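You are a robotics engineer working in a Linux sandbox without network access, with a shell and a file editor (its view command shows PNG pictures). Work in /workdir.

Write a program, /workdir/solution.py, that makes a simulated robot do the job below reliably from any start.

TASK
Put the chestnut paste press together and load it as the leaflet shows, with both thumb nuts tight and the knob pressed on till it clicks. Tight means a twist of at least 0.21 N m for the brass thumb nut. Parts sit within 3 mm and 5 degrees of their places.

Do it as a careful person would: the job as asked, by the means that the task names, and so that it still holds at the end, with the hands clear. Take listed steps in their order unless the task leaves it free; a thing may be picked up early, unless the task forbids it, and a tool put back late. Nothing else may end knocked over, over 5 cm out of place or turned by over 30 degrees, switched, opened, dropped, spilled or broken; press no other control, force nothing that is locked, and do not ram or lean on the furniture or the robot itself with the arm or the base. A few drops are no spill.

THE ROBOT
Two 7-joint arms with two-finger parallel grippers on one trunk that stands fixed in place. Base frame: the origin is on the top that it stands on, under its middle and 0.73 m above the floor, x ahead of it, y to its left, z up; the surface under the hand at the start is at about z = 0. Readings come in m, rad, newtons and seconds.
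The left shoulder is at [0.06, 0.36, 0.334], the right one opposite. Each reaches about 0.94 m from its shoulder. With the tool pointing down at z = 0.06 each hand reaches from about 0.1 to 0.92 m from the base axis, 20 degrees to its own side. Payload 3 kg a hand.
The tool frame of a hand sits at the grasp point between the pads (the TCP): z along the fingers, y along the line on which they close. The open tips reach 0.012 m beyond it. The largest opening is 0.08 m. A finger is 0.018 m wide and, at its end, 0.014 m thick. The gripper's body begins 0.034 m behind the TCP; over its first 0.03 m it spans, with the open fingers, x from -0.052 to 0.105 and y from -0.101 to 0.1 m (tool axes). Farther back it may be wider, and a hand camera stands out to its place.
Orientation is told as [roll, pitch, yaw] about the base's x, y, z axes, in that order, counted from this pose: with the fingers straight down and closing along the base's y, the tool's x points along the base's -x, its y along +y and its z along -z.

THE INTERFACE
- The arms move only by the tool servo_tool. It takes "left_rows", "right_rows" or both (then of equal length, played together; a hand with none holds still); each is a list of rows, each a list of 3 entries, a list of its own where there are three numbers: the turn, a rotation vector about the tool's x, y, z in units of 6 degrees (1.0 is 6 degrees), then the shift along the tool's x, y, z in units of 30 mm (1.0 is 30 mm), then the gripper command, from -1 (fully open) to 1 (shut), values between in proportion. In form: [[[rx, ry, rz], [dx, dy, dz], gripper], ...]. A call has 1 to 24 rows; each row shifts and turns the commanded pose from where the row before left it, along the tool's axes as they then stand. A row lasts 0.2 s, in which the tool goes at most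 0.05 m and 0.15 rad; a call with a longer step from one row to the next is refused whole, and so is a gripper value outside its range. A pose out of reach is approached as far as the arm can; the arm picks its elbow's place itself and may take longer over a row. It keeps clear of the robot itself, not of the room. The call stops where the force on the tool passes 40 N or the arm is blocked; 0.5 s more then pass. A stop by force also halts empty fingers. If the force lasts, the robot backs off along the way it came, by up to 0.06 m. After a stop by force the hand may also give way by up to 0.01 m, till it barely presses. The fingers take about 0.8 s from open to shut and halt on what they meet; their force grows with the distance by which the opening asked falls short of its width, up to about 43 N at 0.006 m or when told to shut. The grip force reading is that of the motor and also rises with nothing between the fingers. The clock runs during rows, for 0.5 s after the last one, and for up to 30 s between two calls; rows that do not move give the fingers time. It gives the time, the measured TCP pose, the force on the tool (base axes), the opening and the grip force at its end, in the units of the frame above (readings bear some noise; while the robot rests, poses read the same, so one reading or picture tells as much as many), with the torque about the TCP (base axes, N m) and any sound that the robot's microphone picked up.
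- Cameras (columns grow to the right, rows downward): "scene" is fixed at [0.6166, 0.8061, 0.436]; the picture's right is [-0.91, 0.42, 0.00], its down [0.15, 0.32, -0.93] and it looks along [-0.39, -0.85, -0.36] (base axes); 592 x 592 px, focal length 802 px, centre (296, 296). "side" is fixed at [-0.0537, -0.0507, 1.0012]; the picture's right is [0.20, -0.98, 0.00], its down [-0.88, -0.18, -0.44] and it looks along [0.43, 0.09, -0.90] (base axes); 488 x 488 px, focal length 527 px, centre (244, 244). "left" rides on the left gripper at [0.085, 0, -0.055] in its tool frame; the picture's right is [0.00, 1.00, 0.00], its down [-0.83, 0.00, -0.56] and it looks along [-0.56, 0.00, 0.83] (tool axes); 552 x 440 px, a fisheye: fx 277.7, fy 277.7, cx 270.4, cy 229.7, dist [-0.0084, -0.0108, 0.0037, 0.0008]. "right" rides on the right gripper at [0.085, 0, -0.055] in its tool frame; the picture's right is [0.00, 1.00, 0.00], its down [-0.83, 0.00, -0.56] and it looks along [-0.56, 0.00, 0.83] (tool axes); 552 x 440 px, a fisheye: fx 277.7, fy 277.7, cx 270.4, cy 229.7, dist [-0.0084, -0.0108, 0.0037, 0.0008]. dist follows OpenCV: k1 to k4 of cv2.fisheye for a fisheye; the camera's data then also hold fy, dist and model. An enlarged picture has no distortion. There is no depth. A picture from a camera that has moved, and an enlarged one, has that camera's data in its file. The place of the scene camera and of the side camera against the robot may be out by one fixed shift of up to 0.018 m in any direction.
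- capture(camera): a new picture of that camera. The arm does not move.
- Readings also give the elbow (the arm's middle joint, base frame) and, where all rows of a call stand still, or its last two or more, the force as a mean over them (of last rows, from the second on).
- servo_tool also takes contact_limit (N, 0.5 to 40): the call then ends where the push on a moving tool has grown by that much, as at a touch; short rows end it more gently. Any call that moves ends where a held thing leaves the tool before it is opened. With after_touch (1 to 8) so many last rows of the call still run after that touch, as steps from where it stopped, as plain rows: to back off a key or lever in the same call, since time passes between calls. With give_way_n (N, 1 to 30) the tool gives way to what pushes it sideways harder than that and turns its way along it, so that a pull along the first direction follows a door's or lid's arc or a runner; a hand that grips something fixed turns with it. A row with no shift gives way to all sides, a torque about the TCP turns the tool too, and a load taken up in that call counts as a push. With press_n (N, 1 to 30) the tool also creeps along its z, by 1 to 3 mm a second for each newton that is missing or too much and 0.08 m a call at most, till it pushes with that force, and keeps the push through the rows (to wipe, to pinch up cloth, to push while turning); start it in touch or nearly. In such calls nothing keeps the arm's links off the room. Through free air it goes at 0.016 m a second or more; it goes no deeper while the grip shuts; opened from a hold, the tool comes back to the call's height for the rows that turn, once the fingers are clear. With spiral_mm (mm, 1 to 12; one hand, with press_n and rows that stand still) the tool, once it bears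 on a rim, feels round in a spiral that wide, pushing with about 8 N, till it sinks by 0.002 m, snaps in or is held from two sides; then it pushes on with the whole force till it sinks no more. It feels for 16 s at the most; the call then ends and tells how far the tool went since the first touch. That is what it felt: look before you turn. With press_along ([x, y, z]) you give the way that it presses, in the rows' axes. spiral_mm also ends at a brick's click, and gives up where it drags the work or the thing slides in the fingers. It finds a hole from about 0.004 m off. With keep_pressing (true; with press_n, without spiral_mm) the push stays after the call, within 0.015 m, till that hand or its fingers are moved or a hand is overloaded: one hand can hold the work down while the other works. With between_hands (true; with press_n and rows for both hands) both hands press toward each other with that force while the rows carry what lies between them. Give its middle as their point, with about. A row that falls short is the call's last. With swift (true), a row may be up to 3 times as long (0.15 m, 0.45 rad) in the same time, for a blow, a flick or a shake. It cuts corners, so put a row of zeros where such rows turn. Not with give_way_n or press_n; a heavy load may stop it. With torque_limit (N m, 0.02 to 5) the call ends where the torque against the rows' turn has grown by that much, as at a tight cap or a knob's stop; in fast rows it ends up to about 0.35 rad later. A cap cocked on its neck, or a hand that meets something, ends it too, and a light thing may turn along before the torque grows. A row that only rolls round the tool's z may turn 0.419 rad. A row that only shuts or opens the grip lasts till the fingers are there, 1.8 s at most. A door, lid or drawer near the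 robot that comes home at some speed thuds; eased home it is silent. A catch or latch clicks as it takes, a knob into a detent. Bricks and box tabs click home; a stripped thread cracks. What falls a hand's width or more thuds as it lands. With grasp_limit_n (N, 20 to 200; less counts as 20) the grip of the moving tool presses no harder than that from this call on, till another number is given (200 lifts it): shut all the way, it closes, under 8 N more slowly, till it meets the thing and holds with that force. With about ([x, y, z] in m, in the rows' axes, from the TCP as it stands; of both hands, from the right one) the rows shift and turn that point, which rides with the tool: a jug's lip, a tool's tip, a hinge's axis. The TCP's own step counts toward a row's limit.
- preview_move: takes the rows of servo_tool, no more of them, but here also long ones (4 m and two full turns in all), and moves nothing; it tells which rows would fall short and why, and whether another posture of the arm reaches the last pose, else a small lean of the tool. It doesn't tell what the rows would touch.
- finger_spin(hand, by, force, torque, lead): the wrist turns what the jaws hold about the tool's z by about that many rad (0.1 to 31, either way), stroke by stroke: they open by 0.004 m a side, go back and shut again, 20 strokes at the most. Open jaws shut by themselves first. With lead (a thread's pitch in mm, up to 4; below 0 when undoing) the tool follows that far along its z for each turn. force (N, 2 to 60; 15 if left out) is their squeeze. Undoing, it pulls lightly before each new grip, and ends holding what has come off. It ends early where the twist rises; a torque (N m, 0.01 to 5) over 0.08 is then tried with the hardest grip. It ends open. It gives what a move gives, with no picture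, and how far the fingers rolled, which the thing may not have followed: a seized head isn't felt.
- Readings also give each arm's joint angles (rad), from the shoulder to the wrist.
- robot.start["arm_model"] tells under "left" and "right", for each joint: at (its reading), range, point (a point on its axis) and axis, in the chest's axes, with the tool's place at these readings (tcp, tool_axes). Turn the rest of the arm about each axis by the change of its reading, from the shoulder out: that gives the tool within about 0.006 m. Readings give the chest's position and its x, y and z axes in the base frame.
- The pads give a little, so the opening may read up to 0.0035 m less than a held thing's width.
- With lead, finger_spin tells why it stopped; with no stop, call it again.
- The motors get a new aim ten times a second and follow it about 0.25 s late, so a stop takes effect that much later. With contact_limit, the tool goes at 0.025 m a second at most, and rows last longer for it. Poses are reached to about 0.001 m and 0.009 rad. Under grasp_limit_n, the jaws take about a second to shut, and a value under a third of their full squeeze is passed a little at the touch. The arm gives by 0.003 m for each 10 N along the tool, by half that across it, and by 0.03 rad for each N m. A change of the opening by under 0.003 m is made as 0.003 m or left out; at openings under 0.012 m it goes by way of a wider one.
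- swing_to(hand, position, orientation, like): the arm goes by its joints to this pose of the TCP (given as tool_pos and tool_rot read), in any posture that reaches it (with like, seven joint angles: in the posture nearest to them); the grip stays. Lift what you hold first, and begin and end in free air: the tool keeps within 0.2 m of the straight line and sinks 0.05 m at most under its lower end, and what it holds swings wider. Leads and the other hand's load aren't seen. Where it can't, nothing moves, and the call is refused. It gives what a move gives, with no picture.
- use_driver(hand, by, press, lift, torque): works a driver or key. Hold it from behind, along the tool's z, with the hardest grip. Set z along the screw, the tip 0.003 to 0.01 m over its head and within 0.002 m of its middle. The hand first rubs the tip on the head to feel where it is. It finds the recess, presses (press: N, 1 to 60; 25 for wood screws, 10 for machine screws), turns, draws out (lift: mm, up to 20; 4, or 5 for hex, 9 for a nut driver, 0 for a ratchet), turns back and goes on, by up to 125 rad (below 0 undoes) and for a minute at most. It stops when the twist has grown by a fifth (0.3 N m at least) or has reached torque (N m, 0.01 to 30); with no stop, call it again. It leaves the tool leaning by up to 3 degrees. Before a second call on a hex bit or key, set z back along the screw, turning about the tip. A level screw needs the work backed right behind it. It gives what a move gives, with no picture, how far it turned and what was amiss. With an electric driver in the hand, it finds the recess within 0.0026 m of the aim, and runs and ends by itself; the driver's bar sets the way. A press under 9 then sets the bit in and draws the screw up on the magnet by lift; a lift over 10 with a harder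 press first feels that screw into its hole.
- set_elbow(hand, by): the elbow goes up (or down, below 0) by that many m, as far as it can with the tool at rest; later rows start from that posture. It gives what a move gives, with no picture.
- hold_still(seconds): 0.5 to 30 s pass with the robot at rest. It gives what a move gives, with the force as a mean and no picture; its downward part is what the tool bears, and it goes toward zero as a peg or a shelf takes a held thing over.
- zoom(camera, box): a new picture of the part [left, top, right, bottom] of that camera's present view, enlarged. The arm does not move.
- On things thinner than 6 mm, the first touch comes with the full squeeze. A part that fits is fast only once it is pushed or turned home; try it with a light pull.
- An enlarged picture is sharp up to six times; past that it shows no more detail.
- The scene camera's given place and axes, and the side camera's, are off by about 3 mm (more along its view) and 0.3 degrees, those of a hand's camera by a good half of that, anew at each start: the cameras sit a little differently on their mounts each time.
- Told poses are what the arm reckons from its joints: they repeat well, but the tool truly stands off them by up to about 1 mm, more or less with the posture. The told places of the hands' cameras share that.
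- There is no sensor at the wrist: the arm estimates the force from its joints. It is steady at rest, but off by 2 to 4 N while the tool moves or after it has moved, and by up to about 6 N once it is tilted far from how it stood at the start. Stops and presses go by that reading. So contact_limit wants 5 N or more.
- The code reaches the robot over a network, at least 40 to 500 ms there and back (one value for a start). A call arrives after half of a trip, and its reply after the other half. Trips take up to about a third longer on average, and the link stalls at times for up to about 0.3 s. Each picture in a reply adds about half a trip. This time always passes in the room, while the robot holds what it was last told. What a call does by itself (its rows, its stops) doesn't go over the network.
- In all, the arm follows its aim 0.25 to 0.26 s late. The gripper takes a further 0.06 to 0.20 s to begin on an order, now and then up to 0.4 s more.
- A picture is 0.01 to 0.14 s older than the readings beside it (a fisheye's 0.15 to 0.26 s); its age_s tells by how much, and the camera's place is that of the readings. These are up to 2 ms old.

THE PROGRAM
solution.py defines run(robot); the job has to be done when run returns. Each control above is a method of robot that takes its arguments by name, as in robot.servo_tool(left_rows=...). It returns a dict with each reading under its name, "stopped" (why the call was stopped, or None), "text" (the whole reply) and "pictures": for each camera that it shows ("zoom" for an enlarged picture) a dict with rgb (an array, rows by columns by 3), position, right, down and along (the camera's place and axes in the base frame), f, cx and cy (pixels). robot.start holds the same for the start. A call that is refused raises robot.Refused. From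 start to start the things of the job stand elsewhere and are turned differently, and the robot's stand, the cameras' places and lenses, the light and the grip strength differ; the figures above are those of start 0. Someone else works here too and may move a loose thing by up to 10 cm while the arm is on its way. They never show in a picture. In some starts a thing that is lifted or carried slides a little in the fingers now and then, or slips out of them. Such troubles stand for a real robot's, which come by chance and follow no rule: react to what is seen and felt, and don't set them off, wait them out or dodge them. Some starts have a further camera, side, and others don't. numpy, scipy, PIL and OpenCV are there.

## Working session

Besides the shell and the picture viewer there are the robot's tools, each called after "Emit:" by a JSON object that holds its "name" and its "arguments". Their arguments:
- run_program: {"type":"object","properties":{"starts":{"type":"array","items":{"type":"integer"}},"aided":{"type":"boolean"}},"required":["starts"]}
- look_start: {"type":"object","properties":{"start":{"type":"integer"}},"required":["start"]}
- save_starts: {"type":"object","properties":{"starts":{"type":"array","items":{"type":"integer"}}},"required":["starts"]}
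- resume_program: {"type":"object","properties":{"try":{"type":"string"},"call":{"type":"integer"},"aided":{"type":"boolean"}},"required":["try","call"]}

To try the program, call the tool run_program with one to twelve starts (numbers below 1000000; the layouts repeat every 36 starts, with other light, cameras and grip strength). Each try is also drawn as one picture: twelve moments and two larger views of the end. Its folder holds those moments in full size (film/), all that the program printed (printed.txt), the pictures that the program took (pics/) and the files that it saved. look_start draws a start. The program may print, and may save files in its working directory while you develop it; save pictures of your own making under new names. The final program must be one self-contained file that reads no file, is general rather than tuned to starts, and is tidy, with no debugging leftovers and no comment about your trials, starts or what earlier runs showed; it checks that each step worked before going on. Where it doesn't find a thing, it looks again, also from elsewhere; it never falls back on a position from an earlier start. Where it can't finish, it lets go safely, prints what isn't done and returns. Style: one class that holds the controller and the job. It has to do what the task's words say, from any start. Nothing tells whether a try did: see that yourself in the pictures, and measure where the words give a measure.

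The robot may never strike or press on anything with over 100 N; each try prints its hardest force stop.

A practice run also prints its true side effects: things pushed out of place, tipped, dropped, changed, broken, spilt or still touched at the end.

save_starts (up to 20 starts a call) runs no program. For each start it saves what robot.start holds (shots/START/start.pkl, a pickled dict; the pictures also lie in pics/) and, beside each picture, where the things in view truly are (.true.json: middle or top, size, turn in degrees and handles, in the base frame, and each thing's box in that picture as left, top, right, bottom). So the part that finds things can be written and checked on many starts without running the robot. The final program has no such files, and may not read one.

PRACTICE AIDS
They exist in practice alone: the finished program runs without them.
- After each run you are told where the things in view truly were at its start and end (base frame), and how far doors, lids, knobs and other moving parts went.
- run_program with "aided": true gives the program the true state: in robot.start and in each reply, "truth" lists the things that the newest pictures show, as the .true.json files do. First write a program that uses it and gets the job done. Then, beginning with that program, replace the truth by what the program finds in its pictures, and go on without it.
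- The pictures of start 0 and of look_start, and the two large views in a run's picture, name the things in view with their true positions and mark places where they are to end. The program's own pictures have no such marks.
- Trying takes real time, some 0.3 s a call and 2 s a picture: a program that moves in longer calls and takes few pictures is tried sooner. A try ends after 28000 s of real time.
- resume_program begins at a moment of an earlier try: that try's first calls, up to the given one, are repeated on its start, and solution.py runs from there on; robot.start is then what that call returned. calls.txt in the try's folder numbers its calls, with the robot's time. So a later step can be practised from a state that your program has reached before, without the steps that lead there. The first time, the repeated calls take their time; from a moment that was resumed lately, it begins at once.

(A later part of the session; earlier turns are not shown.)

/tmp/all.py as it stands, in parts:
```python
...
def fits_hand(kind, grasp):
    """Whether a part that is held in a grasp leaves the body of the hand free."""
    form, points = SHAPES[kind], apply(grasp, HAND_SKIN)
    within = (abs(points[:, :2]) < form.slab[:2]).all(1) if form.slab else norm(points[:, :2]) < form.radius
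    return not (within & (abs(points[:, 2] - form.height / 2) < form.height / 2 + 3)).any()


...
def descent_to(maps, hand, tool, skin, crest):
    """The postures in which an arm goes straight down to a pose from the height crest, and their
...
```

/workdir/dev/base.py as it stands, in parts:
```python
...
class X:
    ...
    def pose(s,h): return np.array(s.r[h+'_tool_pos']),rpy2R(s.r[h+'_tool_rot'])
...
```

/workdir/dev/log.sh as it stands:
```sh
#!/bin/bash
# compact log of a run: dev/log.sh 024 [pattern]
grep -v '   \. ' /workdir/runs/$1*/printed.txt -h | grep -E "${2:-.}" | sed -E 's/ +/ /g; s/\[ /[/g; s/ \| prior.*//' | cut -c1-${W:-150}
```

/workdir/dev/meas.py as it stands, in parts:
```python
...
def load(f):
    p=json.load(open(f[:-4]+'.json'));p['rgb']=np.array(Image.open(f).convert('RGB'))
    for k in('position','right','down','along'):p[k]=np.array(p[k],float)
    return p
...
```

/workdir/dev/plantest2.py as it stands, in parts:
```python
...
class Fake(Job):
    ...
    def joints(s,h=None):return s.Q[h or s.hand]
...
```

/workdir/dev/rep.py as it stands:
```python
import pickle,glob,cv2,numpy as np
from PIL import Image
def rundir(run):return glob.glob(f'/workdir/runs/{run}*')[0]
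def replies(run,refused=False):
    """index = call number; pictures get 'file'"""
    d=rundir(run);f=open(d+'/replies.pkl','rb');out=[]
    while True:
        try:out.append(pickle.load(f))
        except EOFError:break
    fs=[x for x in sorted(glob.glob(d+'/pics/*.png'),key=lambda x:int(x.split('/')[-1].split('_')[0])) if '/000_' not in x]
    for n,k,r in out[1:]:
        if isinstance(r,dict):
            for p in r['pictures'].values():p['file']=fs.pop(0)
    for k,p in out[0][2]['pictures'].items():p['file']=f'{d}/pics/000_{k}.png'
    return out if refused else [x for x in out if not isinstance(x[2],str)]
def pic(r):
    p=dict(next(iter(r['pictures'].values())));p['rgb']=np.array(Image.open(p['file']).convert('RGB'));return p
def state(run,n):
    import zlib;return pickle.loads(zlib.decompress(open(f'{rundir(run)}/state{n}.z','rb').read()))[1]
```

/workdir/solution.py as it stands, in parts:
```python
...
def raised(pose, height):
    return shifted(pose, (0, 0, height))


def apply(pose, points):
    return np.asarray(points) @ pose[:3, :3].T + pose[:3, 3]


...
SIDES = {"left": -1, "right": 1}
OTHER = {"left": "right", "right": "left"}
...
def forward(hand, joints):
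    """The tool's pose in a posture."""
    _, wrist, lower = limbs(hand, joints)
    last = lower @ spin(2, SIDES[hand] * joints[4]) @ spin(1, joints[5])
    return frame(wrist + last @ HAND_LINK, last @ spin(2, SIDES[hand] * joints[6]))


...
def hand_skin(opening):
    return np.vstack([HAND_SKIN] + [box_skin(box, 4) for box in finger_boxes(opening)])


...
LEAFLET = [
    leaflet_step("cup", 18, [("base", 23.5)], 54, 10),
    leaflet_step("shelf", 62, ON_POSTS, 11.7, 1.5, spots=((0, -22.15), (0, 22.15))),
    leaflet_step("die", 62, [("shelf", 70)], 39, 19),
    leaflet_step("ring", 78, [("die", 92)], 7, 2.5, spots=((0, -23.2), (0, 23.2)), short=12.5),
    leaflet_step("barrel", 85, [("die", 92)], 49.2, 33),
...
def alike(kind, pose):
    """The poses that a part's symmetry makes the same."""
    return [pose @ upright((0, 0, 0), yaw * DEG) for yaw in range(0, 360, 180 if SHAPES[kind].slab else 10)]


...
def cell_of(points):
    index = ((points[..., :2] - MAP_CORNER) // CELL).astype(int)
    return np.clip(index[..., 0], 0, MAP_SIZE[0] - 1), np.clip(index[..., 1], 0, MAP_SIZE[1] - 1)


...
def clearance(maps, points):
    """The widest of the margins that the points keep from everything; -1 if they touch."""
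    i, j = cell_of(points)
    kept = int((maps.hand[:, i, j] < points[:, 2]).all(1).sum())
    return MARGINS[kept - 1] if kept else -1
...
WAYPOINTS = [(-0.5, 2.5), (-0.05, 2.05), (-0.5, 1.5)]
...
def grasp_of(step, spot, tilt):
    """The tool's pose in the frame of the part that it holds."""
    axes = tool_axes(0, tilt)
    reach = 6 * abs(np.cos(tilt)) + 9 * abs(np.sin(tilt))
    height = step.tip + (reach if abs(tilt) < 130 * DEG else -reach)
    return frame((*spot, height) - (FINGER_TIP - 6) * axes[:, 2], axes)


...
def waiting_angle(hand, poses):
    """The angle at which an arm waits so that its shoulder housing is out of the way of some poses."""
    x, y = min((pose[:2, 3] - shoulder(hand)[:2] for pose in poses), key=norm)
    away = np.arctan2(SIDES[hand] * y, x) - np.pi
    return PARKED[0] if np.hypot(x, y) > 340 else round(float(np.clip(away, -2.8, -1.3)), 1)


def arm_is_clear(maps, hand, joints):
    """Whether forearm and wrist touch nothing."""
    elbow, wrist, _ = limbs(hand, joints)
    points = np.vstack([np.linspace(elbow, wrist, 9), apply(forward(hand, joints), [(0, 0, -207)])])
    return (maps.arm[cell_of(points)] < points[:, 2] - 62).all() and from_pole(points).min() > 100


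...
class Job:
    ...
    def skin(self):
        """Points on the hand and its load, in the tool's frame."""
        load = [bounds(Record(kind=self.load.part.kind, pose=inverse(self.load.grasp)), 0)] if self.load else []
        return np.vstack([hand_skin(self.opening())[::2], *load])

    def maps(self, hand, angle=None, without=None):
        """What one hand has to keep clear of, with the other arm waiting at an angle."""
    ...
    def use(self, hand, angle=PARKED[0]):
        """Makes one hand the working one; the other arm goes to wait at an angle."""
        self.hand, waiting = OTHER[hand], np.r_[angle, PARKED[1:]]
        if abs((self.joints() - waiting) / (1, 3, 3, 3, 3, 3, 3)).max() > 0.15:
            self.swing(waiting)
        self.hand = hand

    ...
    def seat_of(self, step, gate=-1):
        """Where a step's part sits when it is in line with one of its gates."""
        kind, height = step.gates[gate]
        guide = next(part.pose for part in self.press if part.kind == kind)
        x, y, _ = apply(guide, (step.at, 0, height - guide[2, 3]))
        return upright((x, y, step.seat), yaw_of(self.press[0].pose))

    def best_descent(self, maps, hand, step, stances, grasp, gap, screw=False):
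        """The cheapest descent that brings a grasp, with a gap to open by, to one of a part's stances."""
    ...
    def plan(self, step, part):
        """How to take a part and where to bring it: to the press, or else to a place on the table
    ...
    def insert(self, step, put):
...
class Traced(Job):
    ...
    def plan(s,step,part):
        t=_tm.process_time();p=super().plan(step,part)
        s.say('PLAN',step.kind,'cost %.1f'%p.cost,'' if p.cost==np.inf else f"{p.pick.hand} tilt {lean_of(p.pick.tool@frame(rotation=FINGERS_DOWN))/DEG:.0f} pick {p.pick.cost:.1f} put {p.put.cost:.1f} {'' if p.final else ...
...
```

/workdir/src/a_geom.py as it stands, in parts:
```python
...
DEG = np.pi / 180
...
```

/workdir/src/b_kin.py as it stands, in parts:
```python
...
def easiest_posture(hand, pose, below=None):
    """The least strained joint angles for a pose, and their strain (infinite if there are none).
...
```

```bash
cd /workdir && grep -n "raised(tool, -0" src/g_plan.py; ls runs | tr '\n' ' '; ls runs/008_start0 | head; ls shots | tr '\n' ' '; ls shots/3/pics
```

```text
56:    room = clearance(maps, apply(raised(tool, -0.8), skin))
002_start0 003_start0 004_start0 005_start0 006_start0 007_start0 008_start0 008_start1 008_start10 008_start11 008_start2 008_start3 008_start4 008_start5 008_start6 008_start7 008_start8 008_start9 009_start0 010_start0 011_start0 012_start0 013_start0 014_start0 015_start0 016_start0 017_start0 018_start0 019_start0 020_start0 021_start0 022_start0 023_start0 024_start0 025_start0 026_start1 027_start1 028_start1 029_start1 030_start0 030_start2 031_start0 031_start1 calls.txt
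film.png
printed.txt
solution.py
views.pkl
0 1 10 11 12 13 14 15 16 17 18 19 2 3 4 5 6 7 8 9 000_left.json
000_left.png
000_left.true.json
000_right.json
000_right.png
000_right.true.json
000_scene.json
000_scene.png
000_scene.true.json
000_side.json
000_side.png
000_side.true.json
```

View /workdir/runs/031_start1/film.png

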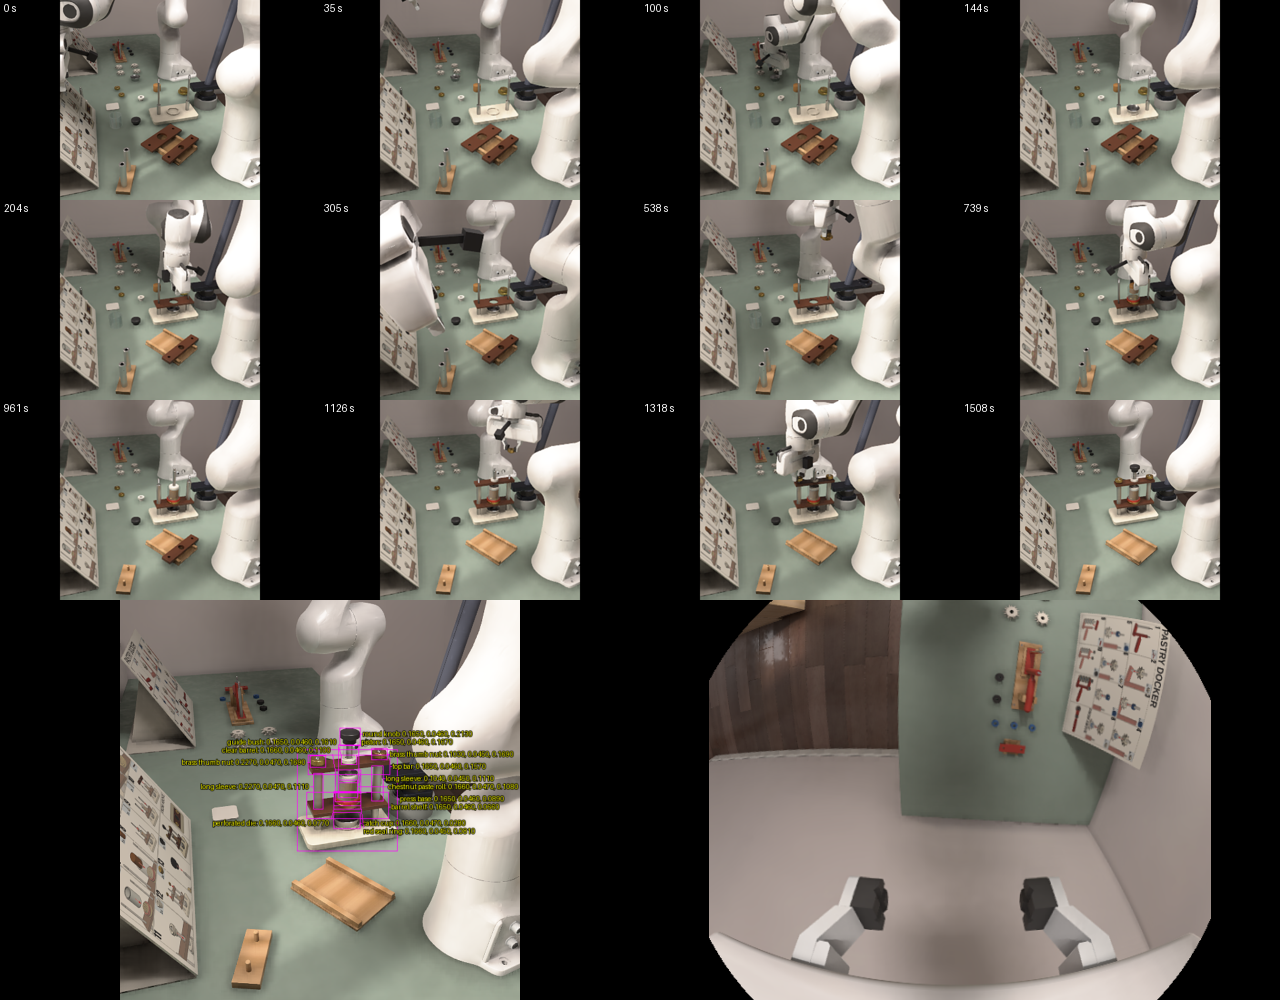

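```bash
cd /workdir/dev && cat > /tmp/t.py <<'EOF'
import pickle,numpy as np
f=open('/workdir/runs/031_start1/replies.pkl','rb');R=[]
while True:
    try:R.append(pickle.load(f))
    except EOFError:break
R=[x for x in R if not isinstance(x[2],str)]
last={}
for n,(name,kw,r) in enumerate(R):
    for t in r.get('truth') or []:
        if t['name'] in('chestnut paste roll','piston','round knob') and r.get('pictures'):
            k=(tuple(t['foot_top_z']),t['centre'][2],tuple(t['size']))
            if last.get(t['name'])!=k:print(n,round(r['t']),t['name'],k,t['tilt'])
            last[t['name']]=k
for n in range(825,831):print(n,R[n][2]['t'],R[n][2]['right_tool_pos'],R[n][2]['stopped'],{k:v for k,v in R[n][1].items() if 'rows' not in k},[k for k in R[n][2] if k not in R[825][2]])
EOF
python3 /tmp/t.py; tail -12 ../runs/031_start1/calls.txt | cut -c1-300
```

```text
0 0 chestnut paste roll ((0.0, 0.035), 0.018, (0.037, 0.037, 0.035)) 0
0 0 piston ((0.0, 0.085), 0.043, (0.039, 0.039, 0.085)) 0
0 0 round knob ((0.0, 0.025), 0.013, (0.038, 0.038, 0.025)) 0
824 1486.5 s servo_tool
825 1487.9 s servo_tool
826 1489.6 s servo_tool
827 1492.0 s servo_tool
828 1493.5 s servo_tool
829 1496.2 s servo_tool
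830 1497.5 s servo_tool
831 1499.0 s servo_tool
832 1500.9 s servo_tool
833 1501.1 s zoom
834 1505.1 s swing_to
835 1508.3 s swing_to
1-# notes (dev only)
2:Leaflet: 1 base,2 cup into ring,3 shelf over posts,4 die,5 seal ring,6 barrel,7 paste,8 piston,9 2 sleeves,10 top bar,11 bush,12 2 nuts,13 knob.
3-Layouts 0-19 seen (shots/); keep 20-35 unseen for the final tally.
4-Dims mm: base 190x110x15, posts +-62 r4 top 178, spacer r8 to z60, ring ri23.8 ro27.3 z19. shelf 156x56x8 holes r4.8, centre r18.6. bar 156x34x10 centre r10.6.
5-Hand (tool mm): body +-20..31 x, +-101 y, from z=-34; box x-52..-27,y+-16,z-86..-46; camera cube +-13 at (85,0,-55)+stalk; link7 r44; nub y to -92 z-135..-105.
--
  File "/tmp/t.py", line 12, in <module>
    if last.get(t['name'])!=k:print(n,round(r['t']),t['name'],k,t['tilt'])
                                            ~^^^^^
KeyError: 't'
```

```bash
cd /workdir/dev && sed -i "s/round(r\['t'\])/r.get('t')/" /tmp/t.py && python3 /tmp/t.py | cut -c1-220; grep -l -i "snap" ../runs/*/printed.txt
```

```text
0 0.0 chestnut paste roll ((0.0, 0.035), 0.018, (0.037, 0.037, 0.035)) 0
0 0.0 piston ((0.0, 0.085), 0.043, (0.039, 0.039, 0.085)) 0
0 0.0 round knob ((0.0, 0.025), 0.013, (0.038, 0.038, 0.025)) 0
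373 None chestnut paste roll ((0.268, 0.303), 0.285, (0.037, 0.037, 0.035)) 0
376 None chestnut paste roll ((0.177, 0.213), 0.195, (0.037, 0.037, 0.035)) 1
388 None chestnut paste roll ((0.092, 0.127), 0.109, (0.037, 0.037, 0.035)) 0
409 None piston ((0.268, 0.354), 0.311, (0.039, 0.039, 0.085)) 0
412 None piston ((0.179, 0.264), 0.221, (0.039, 0.039, 0.085)) 0
423 None piston ((0.127, 0.212), 0.169, (0.039, 0.039, 0.085)) 0
697 None chestnut paste roll ((0.091, 0.126), 0.109, (0.037, 0.037, 0.035)) 0
697 None piston ((0.126, 0.212), 0.169, (0.039, 0.039, 0.085)) 0
812 None round knob ((0.268, 0.293), 0.28, (0.038, 0.038, 0.025)) 0
814 None round knob ((0.255, 0.28), 0.268, (0.038, 0.038, 0.025)) 0
833 None chestnut paste roll ((0.091, 0.126), 0.108, (0.037, 0.037, 0.035)) 0
833 None piston ((0.125, 0.21), 0.167, (0.039, 0.039, 0.085)) 0
833 None round knob ((0.201, 0.226), 0.213, (0.038, 0.038, 0.025)) 0
825 1487.9 [0.1641, 0.0467, 0.257] None {} []
826 1489.6 [0.1653, 0.0469, 0.2451] None {} []
827 1492.0 [0.1659, 0.0463, 0.2548] None {'contact_limit': 14, 'after_touch': 1} ['a touch in row 5; it went on from row 7']
828 1493.5 [0.1645, 0.0471, 0.245] None {} []
829 1496.2 [0.1647, 0.0472, 0.2519] None {'contact_limit': 19, 'after_touch': 1} ['a touch in row 6; it went on from row 7', 'heard']
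830 1497.5 [0.1649, 0.0474, 0.262] None {} []
../runs/016_start0/printed.txt
../runs/018_start0/printed.txt
../runs/031_start1/printed.txt
```

```bash
cd /workdir && cat > dev/k1.py <<'EOF'
import numpy as np
def run(robot):
    r=robot.start
    def z():return r['right_tool_pos'][2]*1000
    def go(dz,**kw):
        nonlocal r
        t=r['t'];r=robot.servo_tool(right_rows=[[[0,0,0],[0,0,-d/30],1] for d in dz],**kw)
        print('go',np.round(dz,1).tolist(),kw,'-> z %.1f'%z(),'dt %.1f'%(r['t']-t),r['right_contact_force'],r['stopped'],r.get('heard'))
    def truth():
        T=robot.capture(camera='right')['truth']
        print('    ',[(t['name'][-6:],t['foot_top_z'],t['centre'][2]) for t in T if t['name'] in('chestnut paste roll','piston','round knob')])
    go([0]);go([(245-z())/3]*3+[0,0]);truth()
    for d in DEPTHS:
        go([-d,d]);h=r.get('heard');truth()
        if h:break
        go([245-z(),0,0])
    for d in AFTER:
        go([245-z(),0,0]);go([-d,d]);truth()
DEPTHS=[14,18,22,26,30,34]
AFTER=[26,26,26]
EOF
cp dev/k1.py solution.py
cd dev; cat > /tmp/r1.py <<'EOF'
import sys;sys.path.insert(0,'/workdir/dev')
from plantest2 import *
from rep import state,rundir
import pickle
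def at(run,n):
    s=Fake(1);s.__dict__.update(state(run,n))
    f=open(rundir(run)+'/replies.pkl','rb');R=[]
    while True:
        try:R.append(pickle.load(f))
        except EOFError:break
    R=[x[2] for x in R if not isinstance(x[2],str)];r=next(x for x in R[n::-1] if 't' in x)
    s.Q={h:np.array(r[h+'_joint angles']) for h in SIDES};s.to_do=LEAFLET[len(LEAFLET)-len(s.to_do):];return s
for n in (113,494):
    s=at('031_start1',n);step=s.to_do[0];p=s.plan(step,next(q for q in s.loose if q.kind==step.kind));s.w=step.width+12
    s.use(p.pick.hand,p.angle);h=s.hand;M=s.maps(h);print(n,h,s.r,p.angle,'from',s.joints(),'high',p.pick.high,'low',p.pick.low,forward(h,p.pick.high)[:3,3])
    sk=s.skin();print('ends',[clearance(M,apply(forward(h,q),sk)) for q in (s.joints(),p.pick.high)])
    for q1 in np.arange(-.8,1.3,.4):
        out=[]
        for q2,q4 in WAYPOINTS:
            w=np.array([q1,q2,0,q4,0,np.pi-q2-q4,p.pick.high[6]]);L=np.linspace(w,p.pick.high,20);Z=[forward(h,q)[2,3] for q in L]
            out.append((round(min(Z)-min(Z[0],Z[-1])),all(arm_is_clear(M,h,q) for q in L),min(clearance(M,apply(forward(h,q),sk)) for q in L)))
        print(round(q1,1),out)
EOF
(OMP_NUM_THREADS=1 python3 /tmp/r1.py > /tmp/r1.txt 2>&1; OMP_NUM_THREADS=1 python3 - > /tmp/r2.txt 2>&1 <<'EOF'
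from plantest2 import *
s=Fake(0)
for step in LEAFLET[:3]:
    p=next(p for p in s.loose if p.kind==step.kind);s.loose=[q for q in s.loose if q is not p];p.pose=s.seat_of(step);s.press.append(p)
step=LEAFLET[3];M=s.maps('right');T=alike('ring',raised(s.seat_of(step),step.short))
for st in T[::3]:
    P=apply(raised(st@grasp_of(step,step.spots[0],0),-.8),hand_skin(15));i,j=cell_of(P);bad=M.hand[1,i,j]>=P[:,2]
    print(bad.sum(),hand_skin(15)[bad][:2],P[bad][:1],M.hand[1,i,j][bad][:1])
EOF
) &
sleep 1
```

```text
(no output)
```

Emit:
{"name": "resume_program", "arguments": {"try": "031_start1", "call": 824, "aided": true}}

```text
start 1: the program ran to its end; ended at 1502 s after 17 calls; force stops 0; side effects: none; picture: runs/032_start1/film.png
truly, at the start (base frame, m): press base middle [0.165, 0.045, 0.089], turned 1.0 degrees; catch cup middle [0.262, -0.338, 0.01], turned -131.0 degrees; barrel shelf middle [0.253, 0.195, 0.019], turned 33.0 degrees; perforated die middle [0.059, -0.124, 0.015], turned -2.0 degrees; red seal ring middle [0.582, -0.226, 0.004], turned 171.0 degrees; clear barrel middle [0.403, 0.058, 0.025], turned -77.0 degrees; chestnut paste roll middle [0.178, -0.186, 0.018], turned 105.0 degrees; piston middle [0.532, -0.144, 0.043], turned 49.0 degrees; long sleeve middle [0.408, 0.365, 0.053], turned -109.0 degrees; long sleeve middle [0.39, 0.312, 0.053], turned -109.0 degrees; top bar middle [0.207, 0.268, 0.02], turned 33.0 degrees; guide bush middle [0.272, -0.113, 0.009], turned 11.0 degrees; brass thumb nut middle [0.369, -0.249, 0.007], turned 13.0 degrees; brass thumb nut middle [0.356, -0.172, 0.007], turned -77.0 degrees; round knob middle [0.325, 0.065, 0.013], turned 173.0 degrees; press leaflet middle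 [0.576, 0.14, 0.133], turned -90.0 degrees
truly, at the end (base frame, m): press base middle [0.165, 0.046, 0.089], turned 1.0 degrees; catch cup middle [0.166, 0.047, 0.028], turned -120.0 degrees; barrel shelf middle [0.165, 0.046, 0.066], turned 1.0 degrees; perforated die middle [0.166, 0.046, 0.077], turned -112.0 degrees; red seal ring middle [0.166, 0.045, 0.081], turned 31.0 degrees; clear barrel middle [0.166, 0.045, 0.11], turned -46.0 degrees; chestnut paste roll middle [0.166, 0.047, 0.109], turned 46.0 degrees; piston middle [0.165, 0.046, 0.169], turned 129.0 degrees; long sleeve middle [0.227, 0.047, 0.111], turned -140.0 degrees; long sleeve middle [0.104, 0.045, 0.111], turned 36.0 degrees; top bar middle [0.165, 0.046, 0.157], turned 1.0 degrees; guide bush middle [0.165, 0.047, 0.161], turned 47.0 degrees; brass thumb nut middle [0.227, 0.047, 0.169], turned -28.0 degrees; brass thumb nut middle [0.103, 0.045, 0.169], turned -156.0 degrees; round knob middle [0.165, 0.046, 0.215], turned 104.0 degrees; long rest middle [0.23, 0.231, 0.008], turned -57.0 degrees
truly, parts that move: window sash turns from 0 (shut) to 80 (open) degrees: 0 at the start, 0 to 0 on the way, 0 at the end
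go [0] {} -> z 256.8 dt 1.3 [-0.2, 0.6, 2.0] None None
go [-3.9, -3.9, -3.9, 0.0, 0.0] {} -> z 244.8 dt 1.8 [-0.5, 0.3, 2.4] None None
     [('e roll', [0.091, 0.126], 0.109), ('piston', [0.126, 0.212], 0.169), ('d knob', [0.204, 0.229], 0.216)]
go [-14, 14] {} -> z 244.6 dt 1.4 [-0.1, 0.7, 1.6] None None
     [('e roll', [0.091, 0.126], 0.109), ('piston', [0.126, 0.211], 0.169), ('d knob', [0.203, 0.228], 0.216)]
go [0.4, 0.0, 0.0] {} -> z 245.8 dt 1.6 [-0.5, 0.4, 1.7] None None
go [-18, 18] {} -> z 245.3 dt 1.0 [0.2, -0.1, 0.4] None snap
     [('e roll', [0.091, 0.126], 0.109), ('piston', [0.126, 0.212], 0.169), ('d knob', [0.203, 0.228], 0.215)]
go [-0.3, 0.0, 0.0] {} -> z 245.7 dt 1.7 [0.3, -0.3, 0.1] None None
go [-26, 26] {} -> z 244.6 dt 1.1 [-0.4, -0.2, 0.6] None None
     [('e roll', [0.091, 0.126], 0.109), ('piston', [0.126, 0.212], 0.169), ('d knob', [0.203, 0.228], 0.215)]
go [0.4, 0.0, 0.0] {} -> z 245.2 dt 1.6 [-0.4, -0.2, 0.7] None None
go [-26, 26] {} -> z 245.1 dt 1.1 [-0.5, 0.3, 0.3] None None
     [('e roll', [0.091, 0.126], 0.109), ('piston', [0.126, 0.212], 0.169), ('d knob', [0.203, 0.228], 0.215)]
go [-0.1, 0.0, 0.0] {} -> z 245.7 dt 1.7 [-0.6, 0.1, 0.0] None None
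go [-26, 26] {} -> z 245.5 dt 1.1 [-0.6, 0.1, 1.7] None None
     [('e roll', [0.091, 0.126], 0.109), ('piston', [0.126, 0.212], 0.169), ('d knob', [0.203, 0.228], 0.215)]
```

```bash
cat /tmp/r1.txt /tmp/r2.txt
```

```text
113 left 1 -1.6 from [-2.12  0.   -0.29  0.95 -0.    2.2  -0.  ] high [-0.21  0.55  1.89  2.3  -0.59  1.11 -2.  ] low [ 0.6   0.71  0.85  2.33 -1.09  0.58 -1.7 ] [  58.76 -123.36  299.  ]
ends [30, 30]
-0.8 [(-118, True, 30), (-97, True, -1), (-31, True, 30)]
-0.4 [(-118, True, 30), (-97, True, -1), (-31, True, 30)]
0.0 [(-118, True, 30), (-97, True, 4), (-31, True, 30)]
0.4 [(-118, True, 30), (-97, True, 30), (-31, True, 30)]
0.8 [(-118, True, 30), (-97, True, 30), (-31, True, 30)]
1.2 [(-118, True, 30), (-97, True, 14), (-31, True, 20)]
494 right 1 -2.6 from [-1.07 -0.   -0.43  0.95  0.    2.19  0.  ] high [1.17 0.7  0.08 1.14 0.21 1.64 0.64] low [1.17 1.01 0.09 1.25 0.19 1.22 0.56] [242.92 292.13 282.  ]
ends [30, 6]
-0.8 [(0, True, 6), (0, False, -1), (0, True, 6)]
-0.4 [(0, True, 6), (0, False, -1), (0, True, 6)]
0.0 [(0, True, 6), (0, True, 6), (0, True, 6)]
0.4 [(0, True, 6), (0, True, 6), (0, True, 6)]
0.8 [(0, True, 6), (0, True, 6), (0, True, 6)]
1.2 [(0, True, 6), (0, True, 6), (0, True, 6)]
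0 [] [] []
13 [[-52.   -10.67 -70.25]
 [-52.   -10.67 -65.  ]] [[135.67  48.38 174.45]] [178.]
27 [[-31.   -35.65 -72.  ]
 [-31.   -35.65 -66.5 ]] [[131.74  50.7  176.2 ]] [176.8]
40 [[  0.   -41.59 -50.  ]
 [  0.   -41.59 -33.  ]] [[131.37  47.65 154.2 ]] [178.]
27 [[ 31.   -35.65 -72.  ]
 [ 31.   -35.65 -66.5 ]] [[128.43  46.75 176.2 ]] [178.]
10 [[ 52.27 -13.   -70.5 ]
 [ 52.27 -13.   -65.25]] [[129.1   42.74 174.7 ]] [176.8]
0 [] [] []
13 [[-52.   -10.67 -70.25]
 [-52.   -10.67 -65.  ]] [[226.33 -36.38 174.45]] [178.]
32 [[-31.   -35.65 -72.  ]
 [-31.   -35.65 -66.5 ]] [[230.26 -38.7  176.2 ]] [176.8]
48 [[ -5.5  -41.59 -50.  ]
 [ -5.5  -41.59 -33.  ]] [[234.17 -31.43 154.2 ]] [176.8]
27 [[ 31.   -35.65 -72.  ]
 [ 31.   -35.65 -66.5 ]] [[233.57 -34.75 176.2 ]] [178.]
11 [[ 52.27 -13.   -70.5 ]
 [ 52.27 -13.   -65.25]] [[232.9  -30.74 174.7 ]] [178.]
```

```bash
cd /workdir/dev
cat > at.py <<'EOF'
import sys;sys.path.insert(0,'/workdir/dev')
from plantest2 import *
from rep import state,rundir
import pickle
def raw(run):
    f=open(rundir(run)+'/replies.pkl','rb');R=[]
    while True:
        try:R.append(pickle.load(f))
        except EOFError:break
    return [x for x in R if not isinstance(x[2],str)]
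def at(run,n):
    s=Fake(1);s.__dict__.update(state(run,n))
    r=next(x[2] for x in raw(run)[n::-1] if 't' in x[2])
    s.Q={h:np.array(r[h+'_joint angles']) for h in SIDES};s.to_do=LEAFLET[len(LEAFLET)-len(s.to_do):];return s
EOF
cat > /tmp/t.py <<'EOF'
from at import *
s=at('031_start0',110);step=s.to_do[0];print([(p.kind,p.pose[:3,3]) for p in s.press])
sk=hand_skin(15)
for h in SIDES:
  M=s.maps(h,-1.5)
  for t in (0,12,-12,24):
    for k,st in enumerate(alike('ring',raised(s.seat_of(step),step.short))):
        T=st@grasp_of(step,step.spots[0],t*DEG);a,b=clearance(M,apply(T,sk)),clearance(M,apply(raised(T,-.8),sk))
        if a>=2:
            P=apply(raised(T,-.8),sk);i,j=cell_of(P);bad=M.hand[1,i,j]>=P[:,2]
            print(h,t,k,a,b,bool(descent_to(M,h,T,sk,282)),easiest_posture(h,T)[1],sk[bad][:1],P[bad][:1],M.hand[1,i,j][bad][:1])
print(fits_hand('ring',grasp_of(step,step.spots[0],0)))
EOF
PYTHONPATH=. python3 /tmp/t.py
```

```text
Traceback (most recent call last):
  File "/tmp/t.py", line 1, in <module>
    from at import *
  File "/workdir/dev/at.py", line 2, in <module>
    from plantest2 import *
  File "/workdir/dev/plantest2.py", line 3, in <module>
    from lib import *
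  File "/workdir/dev/lib.py", line 3, in <module>
    exec(compile(_src,'/tmp/all.py','exec'));open('/tmp/all.py','w').write(_src)
    ~~~~^^^^^^^^^^^^^^^^^^^^^^^^^^^^^^^^^^^^
  File "/tmp/all.py", line 10, in <module>
    import cv2
ModuleNotFoundError: No module named 'cv2'
```

```bash
cd /workdir/dev && echo "PP=$PYTHONPATH"; cat > py <<'EOF'
#!/bin/bash
# dev/py <<EOF ... EOF : run a snippet with dev on the path
cd /workdir/dev; f=$(mktemp /tmp/snipXXXX.py); (echo "import sys;sys.path.insert(0,'/workdir/dev')"; cat) > $f; OMP_NUM_THREADS=1 OPENBLAS_NUM_THREADS=1 python3 $f "$@"; rm $f
EOF
chmod +x py; ./py < /tmp/t.py
```

```text
[('base', array([181.09,   5.98,   0.  ])), ('cup', array([181.59,   5.99,  18.  ])), ('shelf', array([181.73,   6.11,  62.  ]))]
left 0 2 4 4 True 0.6440964763848035 [] [] []
left 0 3 6 6 True 0.6443420821062718 [] [] []
left 0 4 10 10 True 0.6457434424130791 [] [] []
left 0 5 2 2 True 0.6454905392391797 [] [] []
left 0 13 2 2 True 0.6449958381788001 [] [] []
left 0 14 10 10 True 0.6463250801087717 [] [] []
left 0 15 6 6 True 0.6445738479144483 [] [] []
left 0 16 2 2 True 0.6438581588571003 [] [] []
left 0 20 2 2 True 0.6453862071810623 [] [] []
left 0 21 6 6 True 0.6474122460043218 [] [] []
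left 0 22 10 10 True 0.6557248013927689 [] [] []
left 0 23 2 2 True 0.6816155737236184 [] [] []
left 0 31 2 2 True 1.4704455237540068 [] [] []
left 0 32 10 10 True 0.9223001004718141 [] [] []
left 0 33 10 10 True 0.7328454019922517 [] [] []
left 0 34 2 2 True 0.6722629294841106 [] [] []
left -12 2 2 2 True 0.4021001643673201 [] [] []
left -12 16 2 2 True 1.457371598217278 [] [] []
left -12 20 2 2 True 1.3718305641964168 [] [] []
right 0 2 4 4 True 0.5091170297503224 [] [] []
right 0 3 6 6 True 0.5086588304775946 [] [] []
right 0 4 10 10 True 0.5087519951137718 [] [] []
right 0 5 2 2 True 0.5094211319262476 [] [] []
right 0 13 2 2 True 1.2520236501410684 [] [] []
right 0 14 10 10 True 2.2549210121281833 [] [] []
right 0 15 6 6 True 2.8208602865980947 [] [] []
right 0 16 2 2 True 3.19202192712706 [] [] []
right 0 20 2 2 True 0.627904526913217 [] [] []
right 0 21 6 6 True 0.5470190019424512 [] [] []
right 0 22 10 10 True 0.5213652564409974 [] [] []
right 0 23 2 2 True 0.5135573225908976 [] [] []
right 0 31 2 2 True 0.5089141579720633 [] [] []
right 0 32 10 10 True 0.5097500837069464 [] [] []
right 0 33 10 10 True 0.5093548425221549 [] [] []
right 0 34 2 2 True 0.5087317958604833 [] [] []
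right -12 2 2 2 True 0.6423075981609917 [] [] []
right -12 16 2 2 True 2.81090927636451 [] [] []
right -12 20 2 2 False 2.9335800593980794 [] [] []
True
```

```bash
cd /workdir/dev && sed -i 's/,110)/,172)/' /tmp/t.py; ./py < /tmp/t.py | head -20; dev/log.sh 2>/dev/null; ./log.sh 031_start0 "=====|PLAN|SEAT|^[a-z]" | head -12
```

```text
[('base', array([181.49,   5.93,   0.  ])), ('cup', array([181.14,   6.44,  18.  ])), ('shelf', array([182.21,   5.88,  62.  ])), ('die', array([182.1 ,   5.36,  62.  ]))]
left 0 0 4 4 True 0.8279287927480855 [] [] []
left 0 1 4 4 True 0.8921530782978497 [] [] []
left 0 2 2 2 True 0.9367760226099711 [] [] []
left 0 5 2 2 True 1.033160789702498 [] [] []
left 0 13 2 2 True 1.0698876599090745 [] [] []
left 0 18 4 4 True 0.503730672694375 [] [] []
left 0 19 2 2 True 0.4766266238316274 [] [] []
left 0 23 2 2 True 0.44163444062602214 [] [] []
left 0 31 2 2 True 1.8540847812321444 [] [] []
left 12 18 2 2 True 0.24572317716118514 [] [] []
left -12 0 4 4 True 0.3747340749407302 [] [] []
left -12 1 6 6 True 0.46608646191153064 [] [] []
left -12 2 4 4 True 2.003240448727857 [] [] []
left -12 18 6 6 True 1.127625627211354 [] [] []
left -12 19 10 10 True 1.039106292409574 [] [] []
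left -12 20 6 6 True 0.9902198236860755 [] [] []
left -12 21 2 2 True 1.0201893746555604 [] [] []
right 0 0 4 4 True 0.33480274607570476 [] [] []
right 0 1 4 4 True 0.3280419234475091 [] [] []
#36 54s ===== cup
#36 54s PLAN cup cost 5.4 left tilt 0 pick 0.7 put 4.0 cpu 1
#71 149s SEAT cup sup 0.41 off [0.1 0. -1. ] ERR cup [-1. -0.3 -0.4] lean 0.9/0
#72 153s ===== shelf
#72 153s PLAN shelf cost 12.0 right tilt 0 pick 1.1 put 10.4 cpu 6
#109 233s SEAT shelf sup 0.86 off [0.6 0.1 -0.7] ERR shelf [-0.3 0.1 -0.7] lean 0.2/0 dyaw -0.1
#110 236s ===== die
#110 236s PLAN die cost 3.2 right tilt 0 pick 0.7 put 2.5 cpu 1
#141 287s SEAT die sup 0.73 off [-0.1 -0.5 -1.1] ERR die [0.2 0.6 -1.1] lean 0.2/0
#142 290s ===== ring
#142 290s PLAN ring cost inf cpu 1
ring: no hand can bring it to its place
```

```bash
cd /workdir/dev && grep -n "raised(tool, -" ../runs/031_start0/solution.py; ./py <<'EOF'
from at import *
s=at('031_start0',172);step=s.to_do[0];part=next(p for p in s.loose if p.kind=='ring');print(part.pose)
p=s.plan(step,part);print(p.cost)
for h in SIDES:
    M=s.maps(h,waiting_angle(OTHER[h],[part.pose]),part)
    for tilt in (0,12*DEG,-12*DEG):
        g=grasp_of(step,step.spots[0],tilt)
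        print(h,tilt,bool(s.best_descent(M,h,step,alike('ring',part.pose),g,12)),bool(s.best_descent(M,h,step,alike('ring',raised(s.seat_of(step),step.short)),g,8)))
EOF
```

```text
931:    room = clearance(maps, apply(raised(tool, -0.8), skin))
[[   1.      0.     -0.    314.78]
 [  -0.      1.     -0.   -142.27]
 [   0.      0.      1.     -2.2 ]
 [   0.      0.      0.      1.  ]]
inf
left 0 False True
left 0.20943951023931956 False True
left -0.20943951023931956 False True
right 0 False True
right 0.20943951023931956 False True
right -0.20943951023931956 False True
```

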